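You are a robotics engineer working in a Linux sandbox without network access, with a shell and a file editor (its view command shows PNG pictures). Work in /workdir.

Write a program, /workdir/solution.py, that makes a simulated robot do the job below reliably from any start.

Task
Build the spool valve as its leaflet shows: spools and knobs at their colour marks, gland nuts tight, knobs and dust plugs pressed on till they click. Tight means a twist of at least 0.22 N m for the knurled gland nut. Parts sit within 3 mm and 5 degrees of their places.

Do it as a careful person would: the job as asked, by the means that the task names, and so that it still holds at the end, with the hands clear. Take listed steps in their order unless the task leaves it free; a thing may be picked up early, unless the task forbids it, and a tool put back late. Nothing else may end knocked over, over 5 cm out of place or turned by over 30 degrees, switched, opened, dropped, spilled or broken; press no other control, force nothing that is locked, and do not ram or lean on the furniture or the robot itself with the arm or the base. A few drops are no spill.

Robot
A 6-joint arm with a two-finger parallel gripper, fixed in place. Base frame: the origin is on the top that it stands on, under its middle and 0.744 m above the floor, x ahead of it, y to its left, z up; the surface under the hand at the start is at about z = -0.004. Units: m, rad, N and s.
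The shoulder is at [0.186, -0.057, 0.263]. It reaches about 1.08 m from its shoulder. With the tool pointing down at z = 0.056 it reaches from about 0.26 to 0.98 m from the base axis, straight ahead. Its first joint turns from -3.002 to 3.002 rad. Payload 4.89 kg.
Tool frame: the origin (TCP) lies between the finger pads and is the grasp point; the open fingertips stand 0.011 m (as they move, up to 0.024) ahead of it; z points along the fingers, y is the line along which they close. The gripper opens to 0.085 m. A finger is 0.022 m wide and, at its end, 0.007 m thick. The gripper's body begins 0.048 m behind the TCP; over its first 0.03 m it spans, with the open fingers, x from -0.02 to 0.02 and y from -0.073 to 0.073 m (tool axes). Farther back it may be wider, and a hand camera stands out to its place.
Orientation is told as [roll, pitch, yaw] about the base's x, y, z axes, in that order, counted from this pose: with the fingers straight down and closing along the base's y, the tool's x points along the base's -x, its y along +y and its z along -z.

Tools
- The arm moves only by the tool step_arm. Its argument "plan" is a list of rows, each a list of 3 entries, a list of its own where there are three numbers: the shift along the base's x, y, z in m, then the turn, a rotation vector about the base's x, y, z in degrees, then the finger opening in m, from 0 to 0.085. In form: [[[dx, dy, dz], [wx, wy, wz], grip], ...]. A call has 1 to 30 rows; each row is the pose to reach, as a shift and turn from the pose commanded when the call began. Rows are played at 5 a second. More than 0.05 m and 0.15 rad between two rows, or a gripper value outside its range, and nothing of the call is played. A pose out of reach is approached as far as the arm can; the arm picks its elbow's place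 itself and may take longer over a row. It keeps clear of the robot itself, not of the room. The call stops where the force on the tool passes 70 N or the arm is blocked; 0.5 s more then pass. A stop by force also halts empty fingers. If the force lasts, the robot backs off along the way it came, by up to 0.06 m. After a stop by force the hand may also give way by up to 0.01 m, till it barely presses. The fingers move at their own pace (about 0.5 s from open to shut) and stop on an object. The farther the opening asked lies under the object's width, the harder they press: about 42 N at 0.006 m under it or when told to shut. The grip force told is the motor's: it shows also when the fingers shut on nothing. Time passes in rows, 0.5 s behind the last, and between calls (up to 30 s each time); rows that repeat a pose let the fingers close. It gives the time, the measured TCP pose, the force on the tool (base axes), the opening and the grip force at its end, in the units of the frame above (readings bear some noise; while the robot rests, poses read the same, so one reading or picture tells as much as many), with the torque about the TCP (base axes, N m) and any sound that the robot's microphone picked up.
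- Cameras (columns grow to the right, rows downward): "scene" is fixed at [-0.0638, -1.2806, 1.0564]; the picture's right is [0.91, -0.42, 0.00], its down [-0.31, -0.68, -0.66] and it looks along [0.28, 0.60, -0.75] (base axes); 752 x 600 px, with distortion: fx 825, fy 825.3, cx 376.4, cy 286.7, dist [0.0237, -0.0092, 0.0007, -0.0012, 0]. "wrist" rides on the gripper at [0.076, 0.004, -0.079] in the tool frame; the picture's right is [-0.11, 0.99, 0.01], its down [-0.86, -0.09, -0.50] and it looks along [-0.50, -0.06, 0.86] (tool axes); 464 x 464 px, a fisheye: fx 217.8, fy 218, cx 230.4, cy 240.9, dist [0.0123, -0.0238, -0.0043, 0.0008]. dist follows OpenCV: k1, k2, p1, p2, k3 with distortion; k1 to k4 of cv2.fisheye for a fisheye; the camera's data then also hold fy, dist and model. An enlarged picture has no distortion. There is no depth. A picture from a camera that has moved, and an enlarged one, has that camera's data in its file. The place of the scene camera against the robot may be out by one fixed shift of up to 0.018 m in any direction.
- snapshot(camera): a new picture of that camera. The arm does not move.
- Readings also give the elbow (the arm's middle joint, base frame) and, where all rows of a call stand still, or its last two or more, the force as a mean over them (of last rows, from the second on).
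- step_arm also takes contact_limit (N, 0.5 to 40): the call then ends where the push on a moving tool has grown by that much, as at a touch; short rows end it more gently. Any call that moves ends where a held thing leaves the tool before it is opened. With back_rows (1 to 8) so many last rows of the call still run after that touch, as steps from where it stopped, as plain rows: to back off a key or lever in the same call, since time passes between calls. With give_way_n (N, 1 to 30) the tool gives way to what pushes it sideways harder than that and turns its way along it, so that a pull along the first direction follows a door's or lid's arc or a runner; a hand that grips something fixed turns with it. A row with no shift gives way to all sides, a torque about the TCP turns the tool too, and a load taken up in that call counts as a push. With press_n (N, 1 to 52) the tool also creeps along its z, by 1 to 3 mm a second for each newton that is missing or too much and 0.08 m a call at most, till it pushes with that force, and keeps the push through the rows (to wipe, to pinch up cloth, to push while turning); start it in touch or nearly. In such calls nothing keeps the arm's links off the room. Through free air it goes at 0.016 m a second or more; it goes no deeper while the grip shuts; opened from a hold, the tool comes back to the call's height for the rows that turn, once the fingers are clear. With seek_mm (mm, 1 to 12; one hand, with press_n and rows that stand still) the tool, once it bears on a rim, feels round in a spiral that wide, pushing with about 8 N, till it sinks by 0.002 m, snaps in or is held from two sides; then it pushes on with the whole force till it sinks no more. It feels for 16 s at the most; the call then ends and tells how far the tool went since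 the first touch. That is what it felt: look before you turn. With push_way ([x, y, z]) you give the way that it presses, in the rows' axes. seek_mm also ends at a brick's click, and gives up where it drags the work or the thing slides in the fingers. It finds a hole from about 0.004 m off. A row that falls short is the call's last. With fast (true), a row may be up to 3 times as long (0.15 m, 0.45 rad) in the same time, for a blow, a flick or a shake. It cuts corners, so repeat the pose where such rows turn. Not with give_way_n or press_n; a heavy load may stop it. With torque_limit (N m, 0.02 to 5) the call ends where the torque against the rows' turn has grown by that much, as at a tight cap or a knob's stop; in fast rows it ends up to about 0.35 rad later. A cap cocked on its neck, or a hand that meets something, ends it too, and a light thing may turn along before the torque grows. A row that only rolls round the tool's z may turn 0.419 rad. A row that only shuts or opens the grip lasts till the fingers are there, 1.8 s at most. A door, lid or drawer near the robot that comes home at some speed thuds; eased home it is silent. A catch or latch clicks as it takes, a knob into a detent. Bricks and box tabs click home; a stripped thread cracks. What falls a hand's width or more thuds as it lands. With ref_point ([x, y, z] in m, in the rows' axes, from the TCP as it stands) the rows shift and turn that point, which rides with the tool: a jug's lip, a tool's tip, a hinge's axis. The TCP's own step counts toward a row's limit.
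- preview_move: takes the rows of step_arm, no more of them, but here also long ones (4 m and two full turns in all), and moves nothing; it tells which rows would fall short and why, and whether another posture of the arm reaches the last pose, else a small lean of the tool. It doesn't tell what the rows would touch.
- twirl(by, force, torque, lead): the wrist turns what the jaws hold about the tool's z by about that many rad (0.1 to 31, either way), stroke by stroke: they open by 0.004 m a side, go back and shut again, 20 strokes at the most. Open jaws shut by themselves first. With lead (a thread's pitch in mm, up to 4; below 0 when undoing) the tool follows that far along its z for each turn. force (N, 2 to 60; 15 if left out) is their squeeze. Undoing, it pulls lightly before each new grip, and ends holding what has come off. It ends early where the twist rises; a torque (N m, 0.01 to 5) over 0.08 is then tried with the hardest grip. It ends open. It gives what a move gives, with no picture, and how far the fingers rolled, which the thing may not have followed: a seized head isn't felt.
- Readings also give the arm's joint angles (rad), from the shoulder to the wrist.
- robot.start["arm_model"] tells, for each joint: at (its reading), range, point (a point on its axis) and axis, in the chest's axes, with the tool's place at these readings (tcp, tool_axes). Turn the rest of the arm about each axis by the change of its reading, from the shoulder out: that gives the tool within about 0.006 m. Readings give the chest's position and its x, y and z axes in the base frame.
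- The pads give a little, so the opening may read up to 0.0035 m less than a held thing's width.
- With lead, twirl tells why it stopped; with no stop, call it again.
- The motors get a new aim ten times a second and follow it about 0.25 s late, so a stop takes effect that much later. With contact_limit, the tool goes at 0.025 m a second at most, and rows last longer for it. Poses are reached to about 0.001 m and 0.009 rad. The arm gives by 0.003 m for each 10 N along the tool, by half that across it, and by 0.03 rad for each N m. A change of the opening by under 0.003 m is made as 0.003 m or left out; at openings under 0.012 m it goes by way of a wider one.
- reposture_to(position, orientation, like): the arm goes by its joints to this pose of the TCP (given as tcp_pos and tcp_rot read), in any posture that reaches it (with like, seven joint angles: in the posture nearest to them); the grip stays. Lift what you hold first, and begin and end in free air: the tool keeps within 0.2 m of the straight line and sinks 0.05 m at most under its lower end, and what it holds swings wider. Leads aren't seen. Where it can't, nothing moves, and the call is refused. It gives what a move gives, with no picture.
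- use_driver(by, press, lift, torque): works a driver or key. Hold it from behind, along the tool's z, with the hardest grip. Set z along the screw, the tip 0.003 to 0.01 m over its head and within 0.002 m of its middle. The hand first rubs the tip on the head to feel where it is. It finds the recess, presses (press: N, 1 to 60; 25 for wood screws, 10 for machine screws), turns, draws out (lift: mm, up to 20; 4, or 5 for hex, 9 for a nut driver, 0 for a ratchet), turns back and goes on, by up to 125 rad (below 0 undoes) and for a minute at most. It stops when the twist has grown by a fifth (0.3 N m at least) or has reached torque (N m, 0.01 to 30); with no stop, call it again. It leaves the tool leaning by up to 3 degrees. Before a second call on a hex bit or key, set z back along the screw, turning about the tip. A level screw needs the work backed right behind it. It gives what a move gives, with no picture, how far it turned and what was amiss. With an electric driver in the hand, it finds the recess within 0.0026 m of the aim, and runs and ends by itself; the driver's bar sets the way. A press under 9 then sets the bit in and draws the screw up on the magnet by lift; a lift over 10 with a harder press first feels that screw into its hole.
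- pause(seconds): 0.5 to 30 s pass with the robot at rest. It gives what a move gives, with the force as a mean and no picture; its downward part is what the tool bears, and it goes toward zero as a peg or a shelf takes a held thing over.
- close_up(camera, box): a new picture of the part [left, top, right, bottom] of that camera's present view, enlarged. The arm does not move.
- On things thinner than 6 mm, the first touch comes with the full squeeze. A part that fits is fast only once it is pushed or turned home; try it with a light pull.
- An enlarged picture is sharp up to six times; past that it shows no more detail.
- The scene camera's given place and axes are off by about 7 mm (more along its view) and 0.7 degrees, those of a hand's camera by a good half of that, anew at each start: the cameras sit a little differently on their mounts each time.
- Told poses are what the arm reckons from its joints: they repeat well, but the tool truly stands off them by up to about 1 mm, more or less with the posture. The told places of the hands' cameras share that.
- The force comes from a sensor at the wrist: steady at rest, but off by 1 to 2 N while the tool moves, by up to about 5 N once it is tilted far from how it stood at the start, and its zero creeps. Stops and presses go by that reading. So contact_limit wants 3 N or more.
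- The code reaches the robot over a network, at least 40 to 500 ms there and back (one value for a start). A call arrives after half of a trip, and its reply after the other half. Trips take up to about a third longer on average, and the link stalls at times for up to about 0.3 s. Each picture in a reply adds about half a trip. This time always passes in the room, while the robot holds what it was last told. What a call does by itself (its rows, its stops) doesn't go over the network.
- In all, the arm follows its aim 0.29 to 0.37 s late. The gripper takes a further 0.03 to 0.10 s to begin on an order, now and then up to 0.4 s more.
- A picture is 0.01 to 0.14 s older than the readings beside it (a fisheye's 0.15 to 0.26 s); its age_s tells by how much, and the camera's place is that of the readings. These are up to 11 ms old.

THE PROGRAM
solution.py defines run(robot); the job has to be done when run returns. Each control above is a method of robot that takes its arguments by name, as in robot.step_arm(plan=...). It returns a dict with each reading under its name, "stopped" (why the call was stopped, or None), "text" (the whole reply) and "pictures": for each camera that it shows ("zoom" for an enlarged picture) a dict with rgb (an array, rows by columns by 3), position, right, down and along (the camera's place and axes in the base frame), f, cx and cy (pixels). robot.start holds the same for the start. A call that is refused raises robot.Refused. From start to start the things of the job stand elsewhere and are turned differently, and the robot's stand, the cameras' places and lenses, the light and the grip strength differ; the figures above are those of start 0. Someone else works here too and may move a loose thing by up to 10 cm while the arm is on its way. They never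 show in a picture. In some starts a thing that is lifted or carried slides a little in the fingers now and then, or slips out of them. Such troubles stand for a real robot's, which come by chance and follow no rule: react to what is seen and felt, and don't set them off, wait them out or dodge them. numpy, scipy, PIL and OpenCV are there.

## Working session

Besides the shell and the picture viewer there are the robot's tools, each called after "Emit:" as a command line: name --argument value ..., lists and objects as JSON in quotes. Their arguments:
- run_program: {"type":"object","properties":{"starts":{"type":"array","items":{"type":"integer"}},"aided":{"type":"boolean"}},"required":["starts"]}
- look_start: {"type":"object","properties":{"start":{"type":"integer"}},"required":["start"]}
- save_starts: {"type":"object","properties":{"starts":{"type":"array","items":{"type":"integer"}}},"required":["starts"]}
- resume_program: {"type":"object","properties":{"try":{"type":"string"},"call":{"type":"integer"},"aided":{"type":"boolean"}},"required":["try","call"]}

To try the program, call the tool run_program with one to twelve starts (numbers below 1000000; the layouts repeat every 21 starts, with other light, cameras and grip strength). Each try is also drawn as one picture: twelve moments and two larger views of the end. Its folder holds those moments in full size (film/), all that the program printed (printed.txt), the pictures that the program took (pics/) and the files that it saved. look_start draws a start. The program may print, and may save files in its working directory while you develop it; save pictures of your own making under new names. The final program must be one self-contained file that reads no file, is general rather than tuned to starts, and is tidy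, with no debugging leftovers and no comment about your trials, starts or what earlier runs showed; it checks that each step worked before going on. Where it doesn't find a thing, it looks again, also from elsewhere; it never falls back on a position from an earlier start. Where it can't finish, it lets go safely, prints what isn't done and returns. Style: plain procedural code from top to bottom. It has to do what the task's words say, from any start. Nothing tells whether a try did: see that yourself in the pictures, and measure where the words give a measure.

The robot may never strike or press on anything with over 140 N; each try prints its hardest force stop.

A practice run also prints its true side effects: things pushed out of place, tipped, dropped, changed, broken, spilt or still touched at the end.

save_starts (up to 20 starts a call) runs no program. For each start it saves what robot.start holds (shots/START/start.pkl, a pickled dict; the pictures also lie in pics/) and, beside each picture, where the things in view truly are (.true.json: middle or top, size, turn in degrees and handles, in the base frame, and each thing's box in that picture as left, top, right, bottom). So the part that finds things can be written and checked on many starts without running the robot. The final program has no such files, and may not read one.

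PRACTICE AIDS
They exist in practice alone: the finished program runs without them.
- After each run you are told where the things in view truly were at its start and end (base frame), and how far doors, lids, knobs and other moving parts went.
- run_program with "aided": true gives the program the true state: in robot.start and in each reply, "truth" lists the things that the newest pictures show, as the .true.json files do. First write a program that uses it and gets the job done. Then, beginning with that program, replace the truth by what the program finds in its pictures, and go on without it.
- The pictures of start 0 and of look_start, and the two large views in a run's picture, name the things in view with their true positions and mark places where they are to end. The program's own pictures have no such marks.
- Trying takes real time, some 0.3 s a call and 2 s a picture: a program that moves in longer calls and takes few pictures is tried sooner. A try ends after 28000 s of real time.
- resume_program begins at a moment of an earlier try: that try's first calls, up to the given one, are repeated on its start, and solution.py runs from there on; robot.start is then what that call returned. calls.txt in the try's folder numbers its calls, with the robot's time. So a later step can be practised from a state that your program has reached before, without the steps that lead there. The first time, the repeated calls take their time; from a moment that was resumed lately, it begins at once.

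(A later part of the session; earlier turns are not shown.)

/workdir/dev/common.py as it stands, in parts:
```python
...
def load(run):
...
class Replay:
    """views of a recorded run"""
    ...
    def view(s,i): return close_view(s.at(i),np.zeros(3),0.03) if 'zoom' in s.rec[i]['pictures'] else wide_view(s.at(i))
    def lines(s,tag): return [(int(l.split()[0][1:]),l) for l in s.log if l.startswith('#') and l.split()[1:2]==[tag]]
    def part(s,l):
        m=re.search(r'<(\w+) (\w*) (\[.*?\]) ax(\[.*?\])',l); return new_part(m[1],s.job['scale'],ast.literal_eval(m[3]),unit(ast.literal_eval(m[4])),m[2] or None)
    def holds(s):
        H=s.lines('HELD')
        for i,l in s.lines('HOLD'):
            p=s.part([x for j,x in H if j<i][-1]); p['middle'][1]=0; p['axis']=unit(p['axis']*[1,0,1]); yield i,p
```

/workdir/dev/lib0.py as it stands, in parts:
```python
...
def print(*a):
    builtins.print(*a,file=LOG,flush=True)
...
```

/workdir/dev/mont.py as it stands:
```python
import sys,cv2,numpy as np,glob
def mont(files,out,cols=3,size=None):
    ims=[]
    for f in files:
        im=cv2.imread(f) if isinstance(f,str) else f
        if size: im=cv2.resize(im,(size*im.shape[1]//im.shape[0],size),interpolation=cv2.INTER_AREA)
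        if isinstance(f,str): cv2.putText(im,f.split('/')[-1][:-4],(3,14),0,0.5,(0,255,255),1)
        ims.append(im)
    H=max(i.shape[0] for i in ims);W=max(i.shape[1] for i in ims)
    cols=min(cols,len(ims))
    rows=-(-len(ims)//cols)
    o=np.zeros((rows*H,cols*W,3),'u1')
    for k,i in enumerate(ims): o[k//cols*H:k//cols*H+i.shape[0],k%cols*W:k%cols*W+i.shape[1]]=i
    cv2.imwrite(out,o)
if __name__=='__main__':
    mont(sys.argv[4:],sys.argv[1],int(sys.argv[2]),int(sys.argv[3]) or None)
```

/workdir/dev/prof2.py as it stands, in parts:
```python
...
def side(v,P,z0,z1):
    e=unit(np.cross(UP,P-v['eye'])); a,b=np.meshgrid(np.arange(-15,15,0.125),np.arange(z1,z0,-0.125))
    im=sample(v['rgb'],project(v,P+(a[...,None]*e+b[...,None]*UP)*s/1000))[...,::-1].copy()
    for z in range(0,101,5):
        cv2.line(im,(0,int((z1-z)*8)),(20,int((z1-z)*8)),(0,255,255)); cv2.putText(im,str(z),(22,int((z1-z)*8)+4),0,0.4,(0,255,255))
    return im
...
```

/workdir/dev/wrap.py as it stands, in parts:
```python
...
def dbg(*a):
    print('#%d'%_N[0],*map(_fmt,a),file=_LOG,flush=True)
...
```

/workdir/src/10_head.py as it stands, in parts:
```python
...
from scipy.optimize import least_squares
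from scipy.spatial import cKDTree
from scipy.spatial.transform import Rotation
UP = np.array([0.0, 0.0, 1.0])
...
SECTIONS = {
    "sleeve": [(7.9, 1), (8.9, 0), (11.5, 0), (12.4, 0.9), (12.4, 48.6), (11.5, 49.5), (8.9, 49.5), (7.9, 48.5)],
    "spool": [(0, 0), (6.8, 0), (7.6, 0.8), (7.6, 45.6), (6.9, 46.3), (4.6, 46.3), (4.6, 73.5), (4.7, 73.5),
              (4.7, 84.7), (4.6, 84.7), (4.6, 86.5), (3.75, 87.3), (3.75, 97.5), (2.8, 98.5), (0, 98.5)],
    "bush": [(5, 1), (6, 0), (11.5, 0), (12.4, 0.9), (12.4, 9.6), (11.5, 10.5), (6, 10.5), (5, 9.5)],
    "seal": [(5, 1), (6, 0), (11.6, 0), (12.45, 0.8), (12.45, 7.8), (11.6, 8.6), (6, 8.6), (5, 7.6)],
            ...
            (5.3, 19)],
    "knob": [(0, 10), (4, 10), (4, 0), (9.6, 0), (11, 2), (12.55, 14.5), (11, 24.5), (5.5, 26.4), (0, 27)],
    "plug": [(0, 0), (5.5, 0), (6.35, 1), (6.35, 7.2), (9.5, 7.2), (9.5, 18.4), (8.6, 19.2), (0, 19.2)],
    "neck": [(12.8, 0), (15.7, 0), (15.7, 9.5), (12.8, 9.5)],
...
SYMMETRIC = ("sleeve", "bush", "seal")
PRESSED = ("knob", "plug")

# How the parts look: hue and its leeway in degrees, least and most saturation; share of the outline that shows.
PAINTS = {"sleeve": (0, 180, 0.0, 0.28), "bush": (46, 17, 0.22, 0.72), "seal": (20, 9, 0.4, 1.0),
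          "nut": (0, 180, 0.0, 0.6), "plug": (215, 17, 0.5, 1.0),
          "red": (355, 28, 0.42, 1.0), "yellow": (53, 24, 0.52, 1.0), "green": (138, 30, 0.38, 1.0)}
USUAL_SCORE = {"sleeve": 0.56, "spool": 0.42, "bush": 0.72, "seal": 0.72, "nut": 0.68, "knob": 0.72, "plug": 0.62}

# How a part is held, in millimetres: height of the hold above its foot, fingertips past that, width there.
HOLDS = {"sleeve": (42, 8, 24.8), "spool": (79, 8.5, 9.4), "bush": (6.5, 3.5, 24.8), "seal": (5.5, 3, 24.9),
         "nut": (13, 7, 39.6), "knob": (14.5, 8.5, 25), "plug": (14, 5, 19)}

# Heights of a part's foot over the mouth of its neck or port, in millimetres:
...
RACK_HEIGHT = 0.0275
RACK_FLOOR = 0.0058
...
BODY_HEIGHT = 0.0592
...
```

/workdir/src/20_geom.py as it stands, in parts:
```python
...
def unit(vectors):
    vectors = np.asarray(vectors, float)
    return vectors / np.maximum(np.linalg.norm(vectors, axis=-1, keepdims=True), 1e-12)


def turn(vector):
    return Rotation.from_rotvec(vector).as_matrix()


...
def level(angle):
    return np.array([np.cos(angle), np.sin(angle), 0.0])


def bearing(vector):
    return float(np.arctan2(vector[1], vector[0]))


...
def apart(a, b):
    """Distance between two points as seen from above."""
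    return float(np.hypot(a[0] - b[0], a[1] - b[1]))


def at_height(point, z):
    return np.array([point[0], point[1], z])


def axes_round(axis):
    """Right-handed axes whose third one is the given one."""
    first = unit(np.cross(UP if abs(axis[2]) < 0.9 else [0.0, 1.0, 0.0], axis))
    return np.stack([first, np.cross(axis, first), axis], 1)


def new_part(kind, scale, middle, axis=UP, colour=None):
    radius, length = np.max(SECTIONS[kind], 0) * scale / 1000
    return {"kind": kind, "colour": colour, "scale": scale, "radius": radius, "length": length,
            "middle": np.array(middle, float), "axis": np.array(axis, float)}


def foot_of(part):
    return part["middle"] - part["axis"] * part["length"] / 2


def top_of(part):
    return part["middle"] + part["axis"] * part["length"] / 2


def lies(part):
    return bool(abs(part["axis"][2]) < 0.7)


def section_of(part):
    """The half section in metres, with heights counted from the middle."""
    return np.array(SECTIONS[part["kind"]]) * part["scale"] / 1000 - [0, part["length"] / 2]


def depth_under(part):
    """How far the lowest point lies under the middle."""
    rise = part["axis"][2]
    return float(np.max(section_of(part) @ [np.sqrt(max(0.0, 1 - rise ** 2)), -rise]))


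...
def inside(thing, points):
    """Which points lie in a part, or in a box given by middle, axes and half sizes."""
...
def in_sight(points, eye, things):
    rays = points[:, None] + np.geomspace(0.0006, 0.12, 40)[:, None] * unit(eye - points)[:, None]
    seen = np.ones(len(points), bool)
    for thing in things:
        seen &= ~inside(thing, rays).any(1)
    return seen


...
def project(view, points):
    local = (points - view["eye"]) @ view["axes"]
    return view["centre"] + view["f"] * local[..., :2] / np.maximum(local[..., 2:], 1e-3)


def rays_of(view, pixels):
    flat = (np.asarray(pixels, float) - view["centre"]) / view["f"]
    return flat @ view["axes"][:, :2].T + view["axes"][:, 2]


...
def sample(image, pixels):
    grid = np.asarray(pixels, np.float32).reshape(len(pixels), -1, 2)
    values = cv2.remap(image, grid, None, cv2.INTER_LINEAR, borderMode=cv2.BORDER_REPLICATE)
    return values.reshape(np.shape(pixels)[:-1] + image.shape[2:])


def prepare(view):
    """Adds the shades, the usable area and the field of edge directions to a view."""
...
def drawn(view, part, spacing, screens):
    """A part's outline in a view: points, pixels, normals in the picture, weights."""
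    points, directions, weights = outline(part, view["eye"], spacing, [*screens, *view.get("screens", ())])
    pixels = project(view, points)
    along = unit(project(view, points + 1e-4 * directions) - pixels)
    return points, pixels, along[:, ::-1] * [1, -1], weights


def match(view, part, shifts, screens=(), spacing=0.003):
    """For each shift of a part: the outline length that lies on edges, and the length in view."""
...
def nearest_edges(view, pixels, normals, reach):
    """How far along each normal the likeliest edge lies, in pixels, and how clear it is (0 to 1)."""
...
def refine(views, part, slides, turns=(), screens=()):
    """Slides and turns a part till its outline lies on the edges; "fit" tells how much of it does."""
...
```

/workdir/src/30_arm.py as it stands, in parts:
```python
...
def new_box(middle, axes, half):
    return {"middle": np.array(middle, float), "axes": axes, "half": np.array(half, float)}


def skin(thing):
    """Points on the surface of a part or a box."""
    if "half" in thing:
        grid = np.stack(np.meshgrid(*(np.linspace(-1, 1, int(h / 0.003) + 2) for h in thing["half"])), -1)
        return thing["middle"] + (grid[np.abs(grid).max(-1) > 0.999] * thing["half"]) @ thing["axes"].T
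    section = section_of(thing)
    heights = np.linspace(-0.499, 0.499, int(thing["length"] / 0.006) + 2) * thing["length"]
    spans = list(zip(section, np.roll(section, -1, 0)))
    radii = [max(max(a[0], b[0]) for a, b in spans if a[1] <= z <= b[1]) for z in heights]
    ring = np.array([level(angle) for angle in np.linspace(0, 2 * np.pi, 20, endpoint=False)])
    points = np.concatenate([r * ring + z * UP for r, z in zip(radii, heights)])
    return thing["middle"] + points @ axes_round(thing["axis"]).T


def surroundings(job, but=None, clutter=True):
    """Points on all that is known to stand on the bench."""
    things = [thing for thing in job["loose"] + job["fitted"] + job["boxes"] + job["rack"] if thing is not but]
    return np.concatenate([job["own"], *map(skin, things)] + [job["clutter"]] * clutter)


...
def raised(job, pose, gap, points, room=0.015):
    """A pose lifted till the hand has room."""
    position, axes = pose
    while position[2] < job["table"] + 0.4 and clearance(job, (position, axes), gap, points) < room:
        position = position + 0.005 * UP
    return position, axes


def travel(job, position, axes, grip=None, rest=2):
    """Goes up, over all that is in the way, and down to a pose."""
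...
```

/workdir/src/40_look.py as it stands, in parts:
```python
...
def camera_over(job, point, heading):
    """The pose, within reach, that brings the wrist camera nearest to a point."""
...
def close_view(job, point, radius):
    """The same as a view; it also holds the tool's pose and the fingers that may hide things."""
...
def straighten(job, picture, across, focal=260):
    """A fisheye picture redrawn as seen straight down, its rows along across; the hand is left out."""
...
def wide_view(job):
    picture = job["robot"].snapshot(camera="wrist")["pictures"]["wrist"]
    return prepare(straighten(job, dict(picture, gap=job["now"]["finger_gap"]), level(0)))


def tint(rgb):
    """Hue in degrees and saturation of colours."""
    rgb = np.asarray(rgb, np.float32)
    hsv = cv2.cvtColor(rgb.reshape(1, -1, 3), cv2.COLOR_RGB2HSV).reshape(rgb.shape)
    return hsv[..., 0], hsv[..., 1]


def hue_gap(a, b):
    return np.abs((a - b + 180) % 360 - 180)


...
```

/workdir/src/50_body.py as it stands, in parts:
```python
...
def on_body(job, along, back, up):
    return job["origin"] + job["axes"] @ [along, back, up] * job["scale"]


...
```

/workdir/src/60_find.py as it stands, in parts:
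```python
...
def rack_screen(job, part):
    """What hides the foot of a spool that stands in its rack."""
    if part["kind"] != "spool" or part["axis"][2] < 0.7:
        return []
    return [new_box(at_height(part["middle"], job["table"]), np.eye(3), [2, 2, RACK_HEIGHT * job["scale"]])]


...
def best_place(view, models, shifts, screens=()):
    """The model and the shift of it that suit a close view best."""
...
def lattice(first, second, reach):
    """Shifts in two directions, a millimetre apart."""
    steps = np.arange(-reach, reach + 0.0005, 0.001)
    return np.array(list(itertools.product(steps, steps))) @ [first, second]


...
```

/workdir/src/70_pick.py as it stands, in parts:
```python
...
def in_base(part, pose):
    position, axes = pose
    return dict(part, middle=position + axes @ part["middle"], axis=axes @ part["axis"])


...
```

View /workdir/v/a.png

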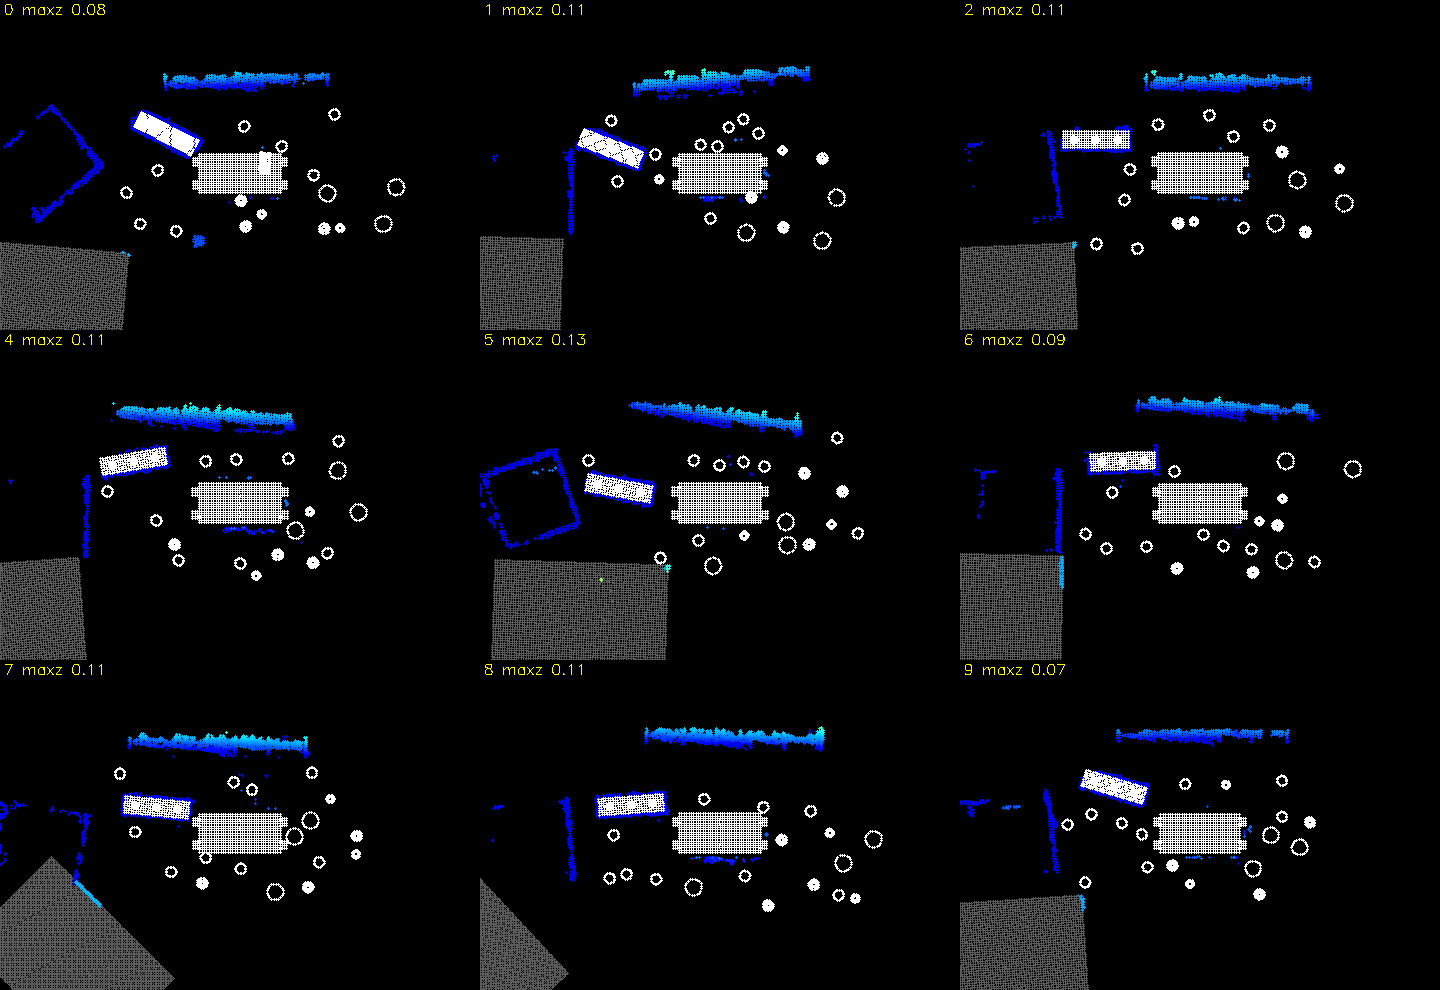

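View /workdir/runs/013_start7/pics/000_scene.png

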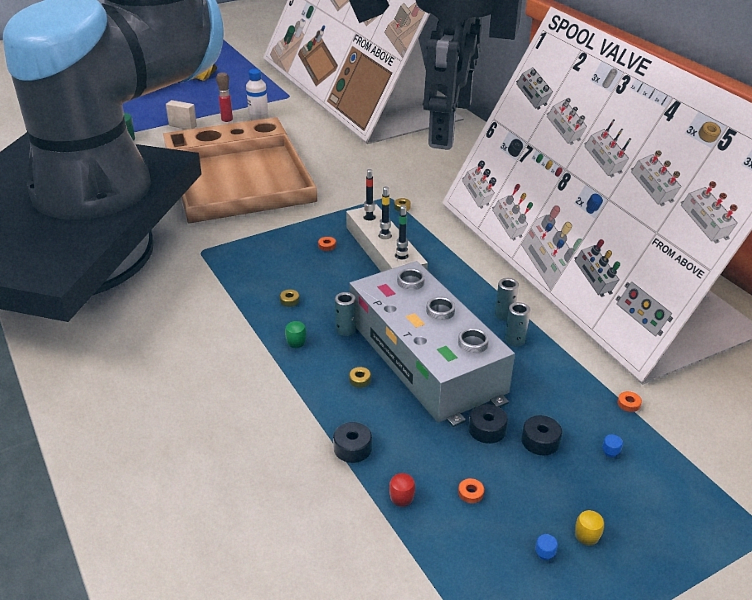

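```bash
cd /workdir && cat > dev/t24.py <<'E'
exec(open('/workdir/dev/common.py').read())
for k in (0,1,2,4,5,6,7,8,9):
    job,_=pickle.load(open('/workdir/runs/013_start%d/state_78.pkl'%k,'rb'))
    q=(job['clutter']-at_height(job['origin'],job['table']))@job['axes']
    q=q[(q[:,1]>0.15)&(q[:,2]>0.04)&(abs(q[:,0])<0.3)]
    x=least_squares(lambda x:np.c_[q[:,::2],q[:,0]*0+1]@x-q[:,1],[0,0.5,0.2],loss='cauchy',f_scale=0.004).x
    print(k,len(q),x,np.percentile(q[:,0],[0.5,99.5]))
T=json.load(open(glob.glob('/workdir/shots/7/pics/*scene.true.json')[0]))
print(T if not isinstance(T,list) else [t for t in T if 'sleeve' not in t['name']][:3])
E
python3 dev/t24.py | cut -c1-600; ls shots/7 shots/7/pics; cat runs/013_start2/printed.txt
```

```text
0 1045 [0.0301 0.5746 0.2198] [-0.189   0.2172]
1 1440 [0.0907 0.5614 0.2199] [-0.213   0.2203]
2 1219 [0.0133 0.5674 0.2136] [-0.1338  0.2713]
4 1922 [-0.0489  0.5712  0.1969] [-0.2948  0.128 ]
5 1402 [-0.1478  0.5967  0.2022] [-0.2178  0.201 ]
6 1021 [-0.0446  0.5547  0.2294] [-0.1546  0.281 ]
7 1549 [-0.0402  0.5704  0.2078] [-0.2767  0.1673]
8 1638 [-0.0427  0.5689  0.2266] [-0.1861  0.2576]
9 659 [-0.0062  0.5694  0.237 ] [-0.2063  0.2191]
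{'time_s': 0.0, 'things': [{'name': 'steel sleeve', 'centre': [0.604, 0.024, 0.016], 'size': [0.024, 0.024, 0.05], 'yaw': 48.0, 'tilt': 0, 'foot_top_z': [-0.009, 0.041], 'box': [495, 277, 519, 320]}, {'name': 'brass guide bush', 'centre': [0.334, -0.022, -0.004], 'size': [0.024, 0.024, 0.011], 'yaw': -86.0, 'tilt': 0, 'foot_top_z': [-0.009, 0.001], 'box': [280, 290, 300, 307]}, {'name': 'seal ring', 'centre': [0.341, 0.112, -0.005], 'size': [0.024, 0.024, 0.009], 'yaw': -33.0, 'tilt': 0, 'foot_top_z': [-0.009, -0.001], 'box': [318, 237, 336, 251]}, {'name': 'red-banded spool', 'centre': [0.39,
shots/7:
pics
start.pkl

shots/7/pics:
000_scene.json
000_scene.png
000_scene.true.json
000_wrist.json
000_wrist.png
000_wrist.true.json
```

```bash
cd /workdir && cp -r src /tmp/src_013 && grep -h spare runs/013_*/log.txt | grep "ax\[0.0, 0.0, 1.0\]" | sed 's/.*<\([a-z]*\).*score=/\1 /' | sort -k2 -r | head -8; cat > dev/t25.py <<'E'
exec(open('/workdir/dev/common.py').read())
import collections
D=collections.defaultdict(list)
for k in (2,4,5,6,9):
    R=Replay('013_start%d'%k); job=R.job
    for i,l in R.lines('LOCATE'):
        p=R.part(l)
        if p['kind'] in ('nut','knob','plug'):
            v=R.view(i); flat=np.eye(3)[:2]; o=[]
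            for a in (UP,-UP):
                s=best_place(v,[dict(p,axis=a)],lattice(*flat,0.012),job['boxes'][:1]); s=refine([v],s,flat,(),job['boxes'][:1]); o+=[s['score'],s['fit']]
            D[p['kind']].append(o)
for k in D: print(k); print(np.round(D[k],2).T)
E
python3 dev/t25.py
```

```text
spool 0.9519>
spool 0.8969>
spool 0.8927>
spool 0.8725>
spool 0.8661>
spool 0.8616>
spool 0.8575>
spool 0.8421>
nut
[[0.76 0.74 0.71 0.77 0.79 0.79 0.74 0.77 0.75 0.71 0.76 0.73 0.74 0.72 0.75]
 [0.94 0.92 0.89 0.98 0.97 0.98 0.96 0.98 0.97 0.96 0.92 0.96 0.97 0.95 0.96]
 [0.52 0.52 0.44 0.52 0.51 0.5  0.5  0.5  0.5  0.49 0.54 0.56 0.49 0.46 0.48]
 [0.65 0.64 0.6  0.63 0.62 0.63 0.65 0.61 0.61 0.66 0.58 0.63 0.62 0.61 0.61]]
knob
[[0.75 0.76 0.66 0.74 0.77 0.69 0.76 0.77 0.66 0.76 0.72 0.62 0.76 0.74 0.68]
 [0.91 0.93 0.98 0.92 0.94 0.98 0.91 0.94 0.98 0.91 0.9  0.72 0.91 0.93 0.96]
 [0.62 0.63 0.54 0.62 0.67 0.57 0.62 0.62 0.51 0.65 0.64 0.55 0.62 0.63 0.57]
 [0.69 0.72 0.75 0.76 0.74 0.76 0.73 0.73 0.76 0.72 0.69 0.58 0.68 0.7  0.73]]
plug
[[0.65 0.68 0.69 0.74 0.72 0.73 0.72 0.72 0.72 0.72]
 [0.85 0.79 0.97 0.86 0.75 0.82 0.88 0.86 0.83 0.92]
 [0.48 0.55 0.56 0.57 0.58 0.58 0.57 0.56 0.54 0.56]
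 [0.68 0.61 0.67 0.65 0.65 0.62 0.66 0.62 0.66 0.64]]
```

```bash
cd /workdir && grep spare runs/013_*/log.txt | grep "ax\[0.0, 0.0, 1.0\]" | awk -F'score=' '$2+0>0.75' | cut -c10-130; grep -h "FOUND <spool" runs/013_start{5,8}/log.txt;  grep -h "CAL" runs/013_start*/log.txt | cut -c1-200
```

```text
start1/log.txt:#78   spare <spool yellow [0.1822, -0.2225, 0.0531] ax[0.0, 0.0, 1.0] score=0.9519>
start1/log.txt:#78   spare <spool yellow [0.1812, -0.1905, 0.0531] ax[0.0, 0.0, 1.0] score=0.8969>
start1/log.txt:#78   spare <spool yellow [0.3702, -0.1584, 0.0531] ax[0.0, 0.0, 1.0] score=0.8616>
start1/log.txt:#78   spare <spool yellow [0.3706, -0.1704, 0.0531] ax[0.0, 0.0, 1.0] score=0.8575>
start1/log.txt:#78   spare <spool yellow [0.18, -0.1545, 0.0531] ax[0.0, 0.0, 1.0] score=0.7595>
start4/log.txt:#78   spare <spool red [0.3526, -0.2479, 0.051] ax[0.0, 0.0, 1.0] score=0.8207>
start6/log.txt:#78   spare <spool yellow [0.1674, -0.1549, 0.0482] ax[0.0, 0.0, 1.0] score=0.8927>
start6/log.txt:#78   spare <spool yellow [0.1679, -0.1769, 0.0482] ax[0.0, 0.0, 1.0] score=0.8725>
start6/log.txt:#78   spare <spool yellow [0.3573, -0.1488, 0.0482] ax[0.0, 0.0, 1.0] score=0.8094>
start6/log.txt:#78   spare <spool yellow [0.3579, -0.1728, 0.0482] ax[0.0, 0.0, 1.0] score=0.7596>
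start6/log.txt:#78   spare <spool yellow [0.3584, -0.1968, 0.0482] ax[0.0, 0.0, 1.0] score=0.7586>
start6/log.txt:#78   spare <spool yellow [0.1685, -0.2069, 0.0482] ax[0.0, 0.0, 1.0] score=0.7568>
start8/log.txt:#78   spare <spool yellow [1.0136, -0.2133, 0.047] ax[0.0, 0.0, 1.0] score=0.8661>
start8/log.txt:#78   spare <spool yellow [1.0068, -0.2206, 0.047] ax[0.0, 0.0, 1.0] score=0.8421>
start8/log.txt:#78   spare <spool yellow [0.3091, -0.0501, 0.047] ax[0.0, 0.0, 1.0] score=0.8126>
start8/log.txt:#78   spare <spool yellow [0.4269, 0.1081, 0.047] ax[0.0, 0.0, 1.0] score=0.7923>
start8/log.txt:#78   spare <spool yellow [0.2642, -0.0191, 0.047] ax[0.0, 0.0, 1.0] score=0.7618>
start8/log.txt:#78   spare <spool yellow [0.5592, -0.0403, 0.047] ax[0.0, 0.0, 1.0] score=0.7501>
start9/log.txt:#78   spare <spool yellow [0.3961, -0.0927, 0.0515] ax[0.0, 0.0, 1.0] score=0.79>
start9/log.txt:#78   spare <spool yellow [0.399, -0.111, 0.0515] ax[0.0, 0.0, 1.0] score=0.7842>
start9/log.txt:#78   spare <spool yellow [0.3993, -0.0749, 0.0515] ax[0.0, 0.0, 1.0] score=0.7746>
start9/log.txt:#78   spare <spool yellow [0.3998, -0.1291, 0.0515] ax[0.0, 0.0, 1.0] score=0.7726>
start9/log.txt:#78   spare <spool yellow [0.3991, -0.139, 0.0515] ax[0.0, 0.0, 1.0] score=0.7667>
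#78 FOUND <spool yellow [0.3315, -0.1413, 0.0463] ax[0.0, 0.0, 1.0] score=1.277>
#78 FOUND <spool green [0.3398, -0.0871, 0.0463] ax[0.0, 0.0, 1.0] score=1.25>
#78 FOUND <spool red [0.3482, -0.0348, 0.0463] ax[0.0, 0.0, 1.0] score=1.231>
#78 FOUND <spool yellow [0.5949, -0.049, 0.047] ax[0.0, 0.0, 1.0] score=1.315>
#78 FOUND <spool green [0.5542, -0.0164, 0.047] ax[0.0, 0.0, 1.0] score=1.21>
#78 FOUND <spool red [0.512, 0.0176, 0.047] ax[0.0, 0.0, 1.0] score=1.087>
#30 CAL [0.0005, 0.0008, -0.0097, 0.0034, 0.0043, -0.0029] [0.3584, -0.4781, 0.0558] 1.011 -0.004062
#30 CAL [0.0027, -0.0026, 0.0031, 0.0025, 0.0005, 0.0022] [0.3125, -0.6044, 0.0573] 1.002 -0.002017
#30 CAL [0.0039, -0.0017, -0.0004, 0.0023, 0.0017, 0.0] [0.2955, -0.5387, 0.0523] 1.028 -0.008564
#30 CAL [0.0021, -0.0002, 0.0077, -0.0045, 0.0078, -0.0021] [0.2403, -0.628, 0.0552] 1.017 -0.00502
#30 CAL [0.001, 0.003, 0.002, -0.0016, -0.0025, 0.0023] [0.2937, -0.3418, 0.0505] 1.02 -0.009883
#30 CAL [-0.0028, -0.0008, 0.0061, -0.0045, -0.0002, 0.0076] [0.2741, -0.5563, 0.0524] 1.009 -0.007335
#30 CAL [-0.0002, 0.0022, 0.0052, 0.0039, 0.0016, -0.0003] [0.5128, -0.0891, 0.05] 1.003 -0.009372
#30 CAL [-0.0018, -0.0006, 0.0072, 0.0067, 0.0034, 0.0052] [0.6559, -0.232, 0.0512] 1.013 -0.008768
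#30 CAL [-0.0023, 0.0054, -0.0064, 0.0067, -0.0043, -0.0087] [0.2698, -0.5203, 0.0556] 0.9773 -0.00227
```

```bash
cd /workdir && cat > dev/t26.py <<'E'
exec(open('/workdir/dev/common.py').read())
import collections
D=collections.defaultdict(list)
for k in (2,4,5,6,9):
    R=Replay('013_start%d'%k); job=R.job
    for i,l in R.lines('LOCATE'):
        p=R.part(l)
        if p['kind'] in ('spool','knob','plug'): D[p['kind']].append((R.view(i),p,job['boxes'][:1]+rack_screen(job,p)))
    for i,p in R.holds():
        if p['kind'] in ('spool','knob','plug'): v=R.view(i); D[p['kind']].append((v,in_base(p,v['tool']),[]))
for kind in D:
    S=np.array(SECTIONS[kind],float); n=len(S); A=[];b=[];W=[]
    for j,(v,p,sc) in enumerate(D[kind]):
        p=refine([v],p,np.eye(3)[:2],(),sc)
        pts,px,nr,w=drawn(v,p,0.0008,sc)
        miss,clear=nearest_edges(v,px,nr,3.0)
        o=pts-foot_of(p); z=o@p['axis']; rv=o-np.outer(z,p['axis']); r=np.linalg.norm(rv,axis=1); q=np.c_[r,z]*1000/p['scale']
        E=np.roll(S,-1,0)-S; t=np.clip(((q[:,None]-S)*E).sum(2)/(E**2).sum(1),0,1); seg=np.linalg.norm(q[:,None]-S-t[...,None]*E,axis=2).argmin(1); t=t[np.arange(len(q)),seg]
        J=lambda d:((project(v,pts+1e-5*d)-px)*nr).sum(1)/1e-2
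        M=np.zeros((len(q),2*n+2*len(D[kind]))); I=np.arange(len(q))
        for c,d in enumerate((J(unit(rv)),J(p['axis']))):
            M[I,2*seg+c]+=d*(1-t); M[I,2*((seg+1)%n)+c]+=d*t
        M[:,2*n+2*j]=J(np.eye(3)[0]); M[:,2*n+2*j+1]=J(np.eye(3)[1])
        A.append(M);b.append(miss);W.append(w*clear/(1+(miss/3)**2)**2)
    A,b,W=map(np.concatenate,(A,b,W)); N=A.T*W@A; x=np.linalg.solve(N+300*np.eye(len(N)),A.T*W@b)
    print(kind); print(np.c_[S,x[:2*n].reshape(n,2).round(2),np.sqrt(np.diag(N))[:2*n].reshape(n,2).round()])
E
python3 dev/t26.py
```

```text
spool
[[ 0.    0.    0.    0.    0.    0.  ]
 [ 6.8   0.    0.   -0.    0.    0.  ]
 [ 7.6   0.8  -0.06 -0.26 59.   11.  ]
 [ 7.6  45.6  -0.07  0.22 92.   17.  ]
 [ 6.9  46.3   0.22  0.06 39.   13.  ]
 [ 4.6  46.3  -0.05 -0.05 72.   10.  ]
 [ 4.6  73.5   0.12  0.   52.    0.  ]
 [ 4.7  73.5   0.09  0.3  64.   24.  ]
 [ 4.7  84.7  -0.07  0.21 52.   13.  ]
 [ 4.6  84.7  -0.07  0.15 33.   14.  ]
 [ 4.6  86.5   0.2  -0.17 46.   15.  ]
 [ 3.75 87.3   0.12  0.21 57.   15.  ]
 [ 3.75 97.5   0.03 -0.2  87.   35.  ]
 [ 2.8  98.5   0.13 -0.12 43.   28.  ]
 [ 0.   98.5   0.    0.    0.    0.  ]]
knob
[[  0.    10.     0.     0.     0.     0.  ]
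 [  4.    10.     0.     0.     0.     0.  ]
 [  4.     0.     0.     0.     0.     0.  ]
 [  9.6    0.    -0.    -0.     0.     0.  ]
 [ 11.     2.     0.06  -0.32 145.    49.  ]
 [ 12.55  14.5   -0.01   0.04  95.    10.  ]
 [ 11.    24.5    0.     0.14 194.   107.  ]
 [  5.5   26.4   -0.    -0.     0.     0.  ]
 [  0.    27.     0.     0.     0.     0.  ]]
plug
[[  0.     0.     0.     0.     0.     0.  ]
 [  5.5    0.    -0.     0.     0.     0.  ]
 [  6.35   1.    -0.07   0.06  59.    31.  ]
 [  6.35   7.2   -0.     0.     0.     0.  ]
 [  9.5    7.2   -0.05   0.17 123.    40.  ]
 [  9.5   18.4   -0.1   -0.22 135.    68.  ]
 [  8.6   19.2    0.01   0.   100.    48.  ]
 [  0.    19.2    0.     0.     0.     0.  ]]
```

```bash
cd /workdir && python3 - <<'E'
import re
def sub(f,a,b):
    s=open(f).read(); assert s.count(a)==1,(f,a,s.count(a)); open(f,'w').write(s.replace(a,b))
H='src/10_head.py'
sub(H,'''    "spool": [(0, 0), (6.8, 0), (7.6, 0.8), (7.6, 45.6), (6.9, 46.3), (4.6, 46.3), (4.6, 73.5), (4.7, 73.5),
              (4.7, 84.7), (4.6, 84.7), (4.6, 86.5), (3.75, 87.3), (3.75, 97.5), (2.8, 98.5), (0, 98.5)],''',
'''    "spool": [(0, 0), (6.9, 0), (7.55, 0.65), (7.55, 45.8), (7, 46.4), (4.6, 46.4), (4.6, 73.7), (4.72, 73.7),
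              (4.72, 84.9), (4.62, 84.9), (4.62, 86.4), (3.8, 87.4), (3.8, 97.35), (2.9, 98.45), (0, 98.45)],''')
sub(H,'(9.6, 0), (11, 2), (12.55, 14.5), (11, 24.5),','(9.6, 0), (11.05, 1.7), (12.55, 14.5), (11, 24.65),')
sub(H,'(6.35, 1), (6.35, 7.2), (9.5, 7.2), (9.5, 18.4),','(6.3, 1), (6.3, 7.35), (9.42, 7.35), (9.42, 18.2),')
sub(H,'"spool": 0.42, "bush"','"spool": 0.52, "bush"')
sub(H,'''# How a part is held, in millimetres: height of the hold above its foot, fingertips past that, width there.
HOLDS = {"sleeve": (42, 8, 24.8), "spool": (79, 8.5, 9.4), "bush": (6.5, 3.5, 24.8), "seal": (5.5, 3, 24.9),
         "nut": (13, 7, 39.6), "knob": (14.5, 8.5, 25), "plug": (14, 5, 19)}
''','''# Where a part is held, the best hold first, in millimetres: height over its foot, fingertips past that,
# and the heights between which its side can be gripped.
HOLDS = {"sleeve": [(42, 8, 1, 48), (25, 8, 1, 48)], "spool": [(79, 8.5, 47, 86), (63, 8.5, 47, 86), (30, 8.5, 1, 45)],
         "bush": [(6.5, 3.5, 1, 9.6)], "seal": [(5.5, 3, 1, 7.8)], "nut": [(13, 7, 1, 19)],
         "knob": [(14.5, 8.5, 10, 19)], "plug": [(14, 5, 7.5, 18)]}
''')
G='src/20_geom.py'
sub(G,'''    return bool(abs(part["axis"][2]) < 0.7)
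''','''    return bool(abs(part["axis"][2]) < 0.985)
''')
sub(G,'''def depth_under(part):''','''def radius_at(part, height):
    """The outer radius at a height over the foot."""
    section = section_of(part) + [0, part["length"] / 2]
    return max(max(a[0], b[0]) for a, b in zip(section, np.roll(section, -1, 0)) if a[1] <= height <= b[1])


def depth_under(part):''')
A='src/30_arm.py'
sub(A,'''    section = section_of(thing)
    heights = np.linspace(-0.499, 0.499, int(thing["length"] / 0.006) + 2) * thing["length"]
    spans = list(zip(section, np.roll(section, -1, 0)))
    radii = [max(max(a[0], b[0]) for a, b in spans if a[1] <= z <= b[1]) for z in heights]
    ring = np.array([level(angle) for angle in np.linspace(0, 2 * np.pi, 20, endpoint=False)])
    points = np.concatenate([r * ring + z * UP for r, z in zip(radii, heights)])
    return thing["middle"] + points @ axes_round(thing["axis"]).T
''','''    heights = np.linspace(0.001, 0.999, int(thing["length"] / 0.006) + 2) * thing["length"]
    ring = np.array([level(angle) for angle in np.linspace(0, 2 * np.pi, 20, endpoint=False)])
    points = np.concatenate([radius_at(thing, z) * ring + z * UP for z in heights])
    return foot_of(thing) + points @ axes_round(thing["axis"]).T
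''')
sub(A,'''[job["own"], *map(skin, things)]''','''[job["own"], job["leaflet"], *map(skin, things)]''')
E
cat > src/60_find.py <<'E'


# ---------------------------------------------------------------- recognising the parts

def blanked(view, things):
    """A view in which the places of the given things count as unseen."""
    usable = view["usable"].copy()
    for thing in things:
        rim = cv2.convexHull(np.int32(np.clip(project(view, skin(thing)), -5000, 5000)))
        cv2.polylines(cv2.fillConvexPoly(usable, rim, 0), [rim], True, 0, 3)
    return dict(view, usable=usable, edges=view["edges"] * usable[..., None])


def faces(views, point):
    """Of many wide views, those that look steeply down at a point."""
    return [view for view in views if len(views) < 3 or apart(point, view["eye"]) < view["eye"][2] - point[2]]


def scan(views, model, spots, screens=()):
    """How well a part's outline lies on edges, with its middle at each of the spots; 1 is usual."""
    found, length = np.zeros(len(spots)), np.zeros(len(spots))
    tiles = np.unique(np.floor(spots[:, :2] / 0.05) @ [1, 1000], return_inverse=True)[1]
    for tile in np.split(np.argsort(tiles), np.cumsum(np.bincount(tiles))[:-1]):
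        centre = spots[tile].mean(0)
        for view in faces(views, centre):
            on_edges, in_view = match(view, dict(model, middle=centre), spots[tile] - centre, screens)
            found[tile] += on_edges
            length[tile] += in_view
    return found / (length + 0.06) / USUAL_SCORE[model["kind"]]


def paint_of(job, views, part):
    """A part's colour as seen: that of its upper surface, or of the band if it is a spool."""
    points = skin(part)
    along = (points - foot_of(part)) @ part["axis"]
    points += 0.3 * (foot_of(part) + np.outer(along, part["axis"]) - points)
    if part["kind"] == "spool":
        points = points[np.abs(along / part["scale"] - BAND_HEIGHT) < 0.004]
    else:
        points = points[points[:, 2] > points[:, 2].max() - 0.003]
    colours = [np.zeros((1, 3))]
    for view in faces(views, part["middle"]):
        pixels, seen = project(view, points), in_sight(points, view["eye"], job["boxes"][:1])
        colours.append(sample(view["shades"], pixels)[seen & (sample(view["usable"], pixels) > 0)])
    return np.median(np.concatenate(colours), 0) / job["white"]


def looks_right(job, views, part):
    """Whether the colour seen at a part's place suits its kind."""
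    paint = paint_of(job, views, part)
    hue, saturation = tint(paint)
    middle, spread, least, most = PAINTS[part["colour"] or part["kind"]]
    if part["kind"] == "spool":
        least = 0.12
    if lies(part) and part["kind"] in ("sleeve", "bush"):
        middle, spread, least, most = middle + spread, 2 * spread, least / 2, 1.0
    return paint.max() > 12 and hue_gap(hue, middle) <= spread and least <= saturation <= most


def rest_axes(kind, slopes=(0,)):
    """The ways a part may point: upright, upside down, or lying at one of the slopes."""
    angles = np.linspace(0, 2 * np.pi, 72 if kind == "spool" else 24, endpoint=False)
    axes = [UP] + [-UP] * (kind != "spool")
    axes += [np.cos(slope) * level(angle) + np.sin(slope) * UP for slope in slopes for angle in angles]
    return [axis for axis in axes if kind not in SYMMETRIC or axis @ [1e-6, 1e-3, 1] > 0]


def rack_screen(job, part):
    """What hides the foot of a spool that stands in its rack."""
    if part["kind"] != "spool" or lies(part):
        return []
    return [new_box(at_height(part["middle"], job["table"]), np.eye(3), [2, 2, RACK_HEIGHT * job["scale"]])]


def rested(job, part, axis, floor):
    """A part turned to an axis and resting at the height of a floor."""
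    part = dict(part, axis=axis, floor=floor)
    height = floor + depth_under(part) + RACK_FLOOR * job["scale"] * len(rack_screen(job, part))
    return dict(part, middle=at_height(part["middle"], height))


def missing(job):
    """Kind and colour of each part that is neither fitted nor known to lie about."""
    wanted = [(seat["kind"], seat["colour"]) for seat in job["seats"]]
    for part in job["loose"] + job["fitted"]:
        if (part["kind"], part["colour"]) in wanted:
            wanted.remove((part["kind"], part["colour"]))
    return wanted


def candidates(job, views, grid, fallen):
    """Missing parts that the views seem to show over a grid of places, each with its score."""
    found = []
    for kind in (kind for kind in ORDER if kind in dict(missing(job))):
        models = [rested(job, new_part(kind, job["scale"], grid[0, 0]), axis, grid[0, 0, 2])
                  for axis in (rest_axes(kind) if fallen else [UP])]
        scores = np.array([scan(views, model, grid.reshape(-1, 3) + model["middle"] - grid[0, 0],
                                rack_screen(job, model)).reshape(grid.shape[:2]) for model in models])
        best, which = scores.max(0), scores.argmax(0)
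        peaks = np.argwhere((best == maximum_filter(best, 9)) & (best > 0.35))
        for cell in sorted(map(tuple, peaks), key=lambda cell: -best[cell])[:120]:
            model = models[which[cell]]
            for colour in {colour for name, colour in missing(job) if name == kind}:
                part = dict(model, middle=at_height(grid[cell], model["middle"][2]), score=best[cell], colour=colour)
                found += [part] * bool(looks_right(job, views, part))
    return sorted(found, key=lambda part: -part["score"])


def coarse(view, by):
    """A close view made smaller, in which edges are found from farther off."""
    return prepare({**view, "rgb": cv2.resize(view["rgb"], None, fx=1 / by, fy=1 / by, interpolation=cv2.INTER_AREA),
                    "usable": cv2.resize(view["usable"], None, fx=1 / by, fy=1 / by),
                    "f": view["f"] / by, "centre": (view["centre"] + 0.5) / by - 0.5})


def best_places(views, models, shifts, screens=(), by=3):
    """Each model at the shift that suits some close views best; the best model comes first."""
    views, placed = [coarse(view, by) for view in views], []
    for model in models:
        found, length = np.sum([match(view, model, shifts, screens, 0.002) for view in views], 0)
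        scores = found / (length + 0.03)
        placed.append(dict(model, middle=model["middle"] + shifts[scores.argmax()], score=scores.max()))
    return sorted(placed, key=lambda part: -part["score"])


def lattice(first, second, reach, step=0.001):
    """Shifts in two directions."""
    steps = np.arange(-reach, reach + step / 2, step)
    return np.array(list(itertools.product(steps, steps))) @ [first, second]


def locate(job, part):
    """A loose part's exact place from a close view; None if it is not there as it was thought to be."""
    view = close_view(job, part["middle"], part["length"] / 2 + 0.032)
    screens, flat = job["boxes"][:1] + rack_screen(job, part), np.eye(3)[:2]
    axes = [turn(UP * 0.05 * k) @ part["axis"] for k in range(-3, 4)] if lies(part) else [part["axis"]]
    axes += [-part["axis"]] * (part["kind"] in ("nut", *PRESSED) and "inspected" not in part)
    seen = best_places([view], [dict(part, axis=axis) for axis in axes], lattice(*flat, 0.012), screens)[0]
    seen = refine([view], seen, flat, [UP] * lies(part), screens)
    dbg("LOCATE", seen, "moved", (seen["middle"] - part["middle"]) * 1000, tint(paint_of(job, [view], seen)))
    fits = seen["fit"] > 0.65 * part.get("inspected", 1) and seen["axis"] @ part["axis"] > 0
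    return seen if fits and looks_right(job, [view], seen) else None


def look_from(job, place):
    """Brings the camera to a place, or as near as is safe; behind the body the hand turns away from the leaflet."""
    behind = (place - job["origin"]) @ job["axes"][:, 1]
    place = place - job["axes"][:, 1] * max(0.0, behind - 0.18)
    pose = camera_over(job, place, job["front"] + np.pi * (behind > 0.1))
    travel(job, *raised(job, pose, 0, surroundings(job)), grip=0, rest=4)


def inspect(job, lead):
    """Looks at a doubtful find from four sides; gives the part as it rests there, or None."""
    views, floor = [], lead["floor"]
    for corner in itertools.product((-0.045, 0.045), repeat=2):
        look_from(job, at_height(lead["middle"], floor + 0.18) + job["axes"][:, 1::-1] @ corner)
        views.append(close_view(job, lead["middle"], lead["length"] / 2 + 0.04))
    near = [thing for thing in job["loose"] + job["fitted"] if apart(thing["middle"], lead["middle"]) < 0.05]
    screens = job["boxes"][:1] + job["rack"] + near
    models = [rested(job, lead, axis, floor) for axis in rest_axes(lead["kind"], (-0.6, -0.3, 0, 0.3, 0.6))]
    models = best_places(views, models, lattice(*np.eye(3)[:2], 0.018, 0.0015), job["boxes"][:1] + job["rack"], 5)
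    fits = [refine(views, model, np.eye(3), axes_round(model["axis"]).T[:2], screens) for model in models[:8]]
    part = max(fits, key=lambda part: part["fit"])
    dbg("INSPECT", lead, "->", part, looks_right(job, views, part), [p["fit"] for p in fits])
    if not lies(part):
        part["axis"] = UP * (1 if part["kind"] in SYMMETRIC else np.sign(part["axis"][2]))
    return dict(part, inspected=part["fit"]) if part["fit"] > 0.6 and looks_right(job, views, part) else None


# ---------------------------------------------------------------- searching the bench

def overlaps(part, other):
    """Whether the axis of one part runs through the other."""
    for first, second in ((part, other), (other, part)):
        local = (np.linspace(foot_of(first), top_of(first), 9) - second["middle"]) @ axes_round(second["axis"])
        beyond = np.maximum(np.hypot(*local.T[:2]) - second["radius"], np.abs(local[:, 2]) - second["length"] / 2)
        if beyond[1:-1].min() < 0.001:
            return True
    return False


def is_new(job, part):
    known = any(overlaps(part, other) for other in job["loose"] + job["fitted"])
    return not known and (part["kind"], part["colour"]) in missing(job)


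def doubts(job, part):
    """How often a part of this kind was thought to be at this place, but was not."""
    return sum(overlaps(part, other) for other in job["doubted"] if other["kind"] == part["kind"])


def list_standing(job, views, grid):
    """Adds the missing parts that plainly stand on the bench to the loose ones."""
    for part in candidates(job, [blanked(view, job["boxes"][:1]) for view in views], grid, False):
        if part["score"] > 0.8 and is_new(job, part) and not doubts(job, part):
            job["loose"].append(part)
            dbg("FOUND", part)


def follow_leads(job, views, grid):
    """Inspects the likeliest places for parts that are still missing: fallen, faint, on the body or on the rack."""
    views = [blanked(view, job["loose"] + [part for part in job["fitted"] if part["kind"] not in SUNK]) for view in views]
    leads = candidates(job, [blanked(view, job["boxes"][:1]) for view in views], grid, True)
    for box in job["boxes"][:1] + job["rack"]:
        leads = [lead for lead in leads if rack_screen(job, lead) or not inside(box, lead["middle"])]
        leads += candidates(job, views, new_grid(box["middle"] + UP * box["half"][2], box["axes"], box["half"]), True)
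    for lead in leads:
        before = scan(job["backdrop"], lead, lead["middle"] + lattice(*np.eye(3)[:2], 0.002), rack_screen(job, lead))
        lead["score"] -= 0.8 * max(before.max(), 0.25 * lies(lead)) + 0.1 * doubts(job, lead)
    tried = []
    for lead in sorted(leads, key=lambda lead: -lead["score"]):
        if len(tried) < 5 and lead["score"] > 0.15 and is_new(job, lead) and not any(overlaps(lead, t) for t in tried):
            part = inspect(job, lead)
            if part and is_new(job, part):
                job["loose"].append(part)
            else:
                tried.append(lead)
    job["doubted"] += tried
    tidy_clutter(job)


def stereo_points(job, first, second):
    """Points that stand above the bench, from two wide views taken side by side."""
    base = second["eye"] - first["eye"]
    left, right = (straighten(job, view["picture"], unit(base), 170) for view in (first, second))
    span = left["f"] * np.linalg.norm(base)
    least, count = int(span / (left["eye"][2] - job["table"] + 0.03)), 128
    pair = []
    for view in (left, right):
        dimmed = np.log(np.float32(view["rgb"]) + 25)
        detail = np.uint8(np.clip(128 + 150 * (dimmed - cv2.GaussianBlur(dimmed, (0, 0), 6)), 0, 255))
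        pair.append(cv2.copyMakeBorder(detail, 0, 0, least + count, 0, cv2.BORDER_CONSTANT))
    matcher = cv2.StereoSGBM_create(least, count, 5, P1=600, P2=2400, disp12MaxDiff=1, uniquenessRatio=15,
                                    speckleWindowSize=60, speckleRange=1)
    shifts = matcher.compute(*pair)[:, least + count:] / 16
    edges = prepare(left)["edges"]
    strength = np.linalg.norm(edges, axis=2)
    rows, columns = np.nonzero((shifts > least) & (strength > 0.7) & (edges[..., 0] > -0.9 * strength))
    pixels, shifts = np.stack([columns, rows], 1), shifts[rows, columns]
    points = left["eye"] + rays_of(left, pixels) * (span / shifts)[:, None]
    seen = (columns > shifts) & (right["usable"][rows, np.maximum(columns - shifts, 0).astype(int)] > 0)
    return points[seen & (points[:, 2] > job["table"] + 0.018)]


def tidy_clutter(job):
    """Takes the points that belong to known things out of the clutter."""
    for thing in job["loose"] + job["boxes"]:
        distances = cKDTree(skin(thing)[:, :2]).query(job["clutter"][:, :2])[0]
        job["clutter"] = job["clutter"][distances > max(0.012, thing.get("radius", 0.025))]


def map_clutter(job, views):
    """Points on the other things on the bench; each is seen by two pairs of views."""
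    pairs = [(a, b) for a, b in itertools.combinations(views, 2) if 0.05 < apart(a["eye"], b["eye"]) < 0.21]
    cells = [np.unique(np.round(stereo_points(job, *pair) / 0.004), axis=0) for pair in pairs]
    cells, counts = np.unique(np.concatenate(cells), axis=0, return_counts=True)
    job["clutter"] = cells[counts > 1] * 0.004
    tidy_clutter(job)


def place_leaflet(job):
    """Puts the whole leaflet among the obstacles; the clutter holds only its lower part."""
    foot = at_height(job["origin"], job["table"])
    along, back, up = ((job["clutter"] - foot) @ job["axes"]).T
    on_it = (back > 0.15) & (up > 0.04) & (np.abs(along) < 0.3)
    if on_it.sum() > 100:
        a, b, c = least_squares(lambda x: (x[0] * along + x[1] * up + x[2] - back)[on_it], [0, 0.5, 0.2],
                                loss="cauchy", f_scale=0.004).x
        along, up = np.mgrid[along[on_it].min() - 0.02:along[on_it].max() + 0.03:0.01, 0:0.3:0.01].reshape(2, -1)
        job["leaflet"] = foot + np.stack([along, a * along + b * up + c, up], 1) @ job["axes"].T


def place_rack(job):
    """Puts the rack among the obstacles, under the three spools that stand in it."""
    spools = np.array([part["middle"] for part in job["loose"] if rack_screen(job, part)])
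    if len(spools) == 3:
        first, last = max(itertools.combinations(spools, 2), key=lambda pair: apart(*pair))
        if apart(first, last) < 0.13:
            job["rack"] = [new_box(at_height(spools.mean(0), job["table"]), turn(UP * bearing(last - first)),
                                   [0.75 * apart(first, last), 0.02, RACK_HEIGHT * job["scale"]])]


def new_grid(centre, axes, half):
    u, v = np.meshgrid(np.arange(-half[0], half[0], 0.002), np.arange(-half[1], half[1], 0.002))
    return centre + np.dstack([u, v]) @ axes[:, :2].T


def wide_views(job, places, height):
    views = []
    for place in places:
        look_from(job, at_height(place, job["table"] + height))
        views.append(wide_view(job))
    return views


def survey(job, widen=0.0):
    """Looks over the whole bench and lists the loose parts and the clutter anew."""
    row = np.arange(-0.32 - widen, 0.41 + widen, 0.08)
    places = [on_body(job, u, -0.11 - widen, 0) for u in row] + [on_body(job, u, 0.085, 0) for u in row[::-1]]
    views = wide_views(job, places, 0.27)
    grid = new_grid(on_body(job, 0.04, -widen, -BODY_HEIGHT), job["axes"], (0.5 + widen, 0.26 + widen))
    job["loose"] = []
    list_standing(job, views, grid)
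    map_clutter(job, views)
    place_leaflet(job)
    follow_leads(job, views, grid)
    place_rack(job)
    job["backdrop"] = job["backdrop"] or [blanked(view, job["loose"]) for view in views if not missing(job)]
    job["places"] += [part["middle"][:2] for part in job["loose"]]


def look_round(job, point):
    """Looks again at the bench near a point, where something has moved or fallen."""
    shifts = ((-0.06, -0.07), (0.06, -0.07), (0.06, 0.05), (-0.06, 0.05))
    views = wide_views(job, [point + job["axes"][:, :2] @ shift for shift in shifts], 0.25)
    grid = new_grid(at_height(point, job["table"]), job["axes"], (0.2, 0.2))
    job["loose"] = [part for part in job["loose"] if apart(part["middle"], point) > 0.12]
    list_standing(job, views, grid)
    follow_leads(job, views, grid)
    place_rack(job)
    dbg("TRUTH", [(t["name"], t["centre"], t["tilt"]) for t in _TRUTH if t["tilt"] > 5], "missing", missing(job))
E
python3 - <<'E'
def sub(f,a,b):
    s=open(f).read(); assert s.count(a)==1,(f,a,s.count(a)); open(f,'w').write(s.replace(a,b))
H='/workdir/src/10_head.py'
sub(H,'PRESSED = ("knob", "plug")\n','PRESSED = ("knob", "plug")\nSUNK = ("sleeve", "spool")\nBAND_HEIGHT = 0.079\n')
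sub(H,'from scipy.spatial import cKDTree','from scipy.spatial import Delaunay, cKDTree')
E
```

```text
(no output)
```

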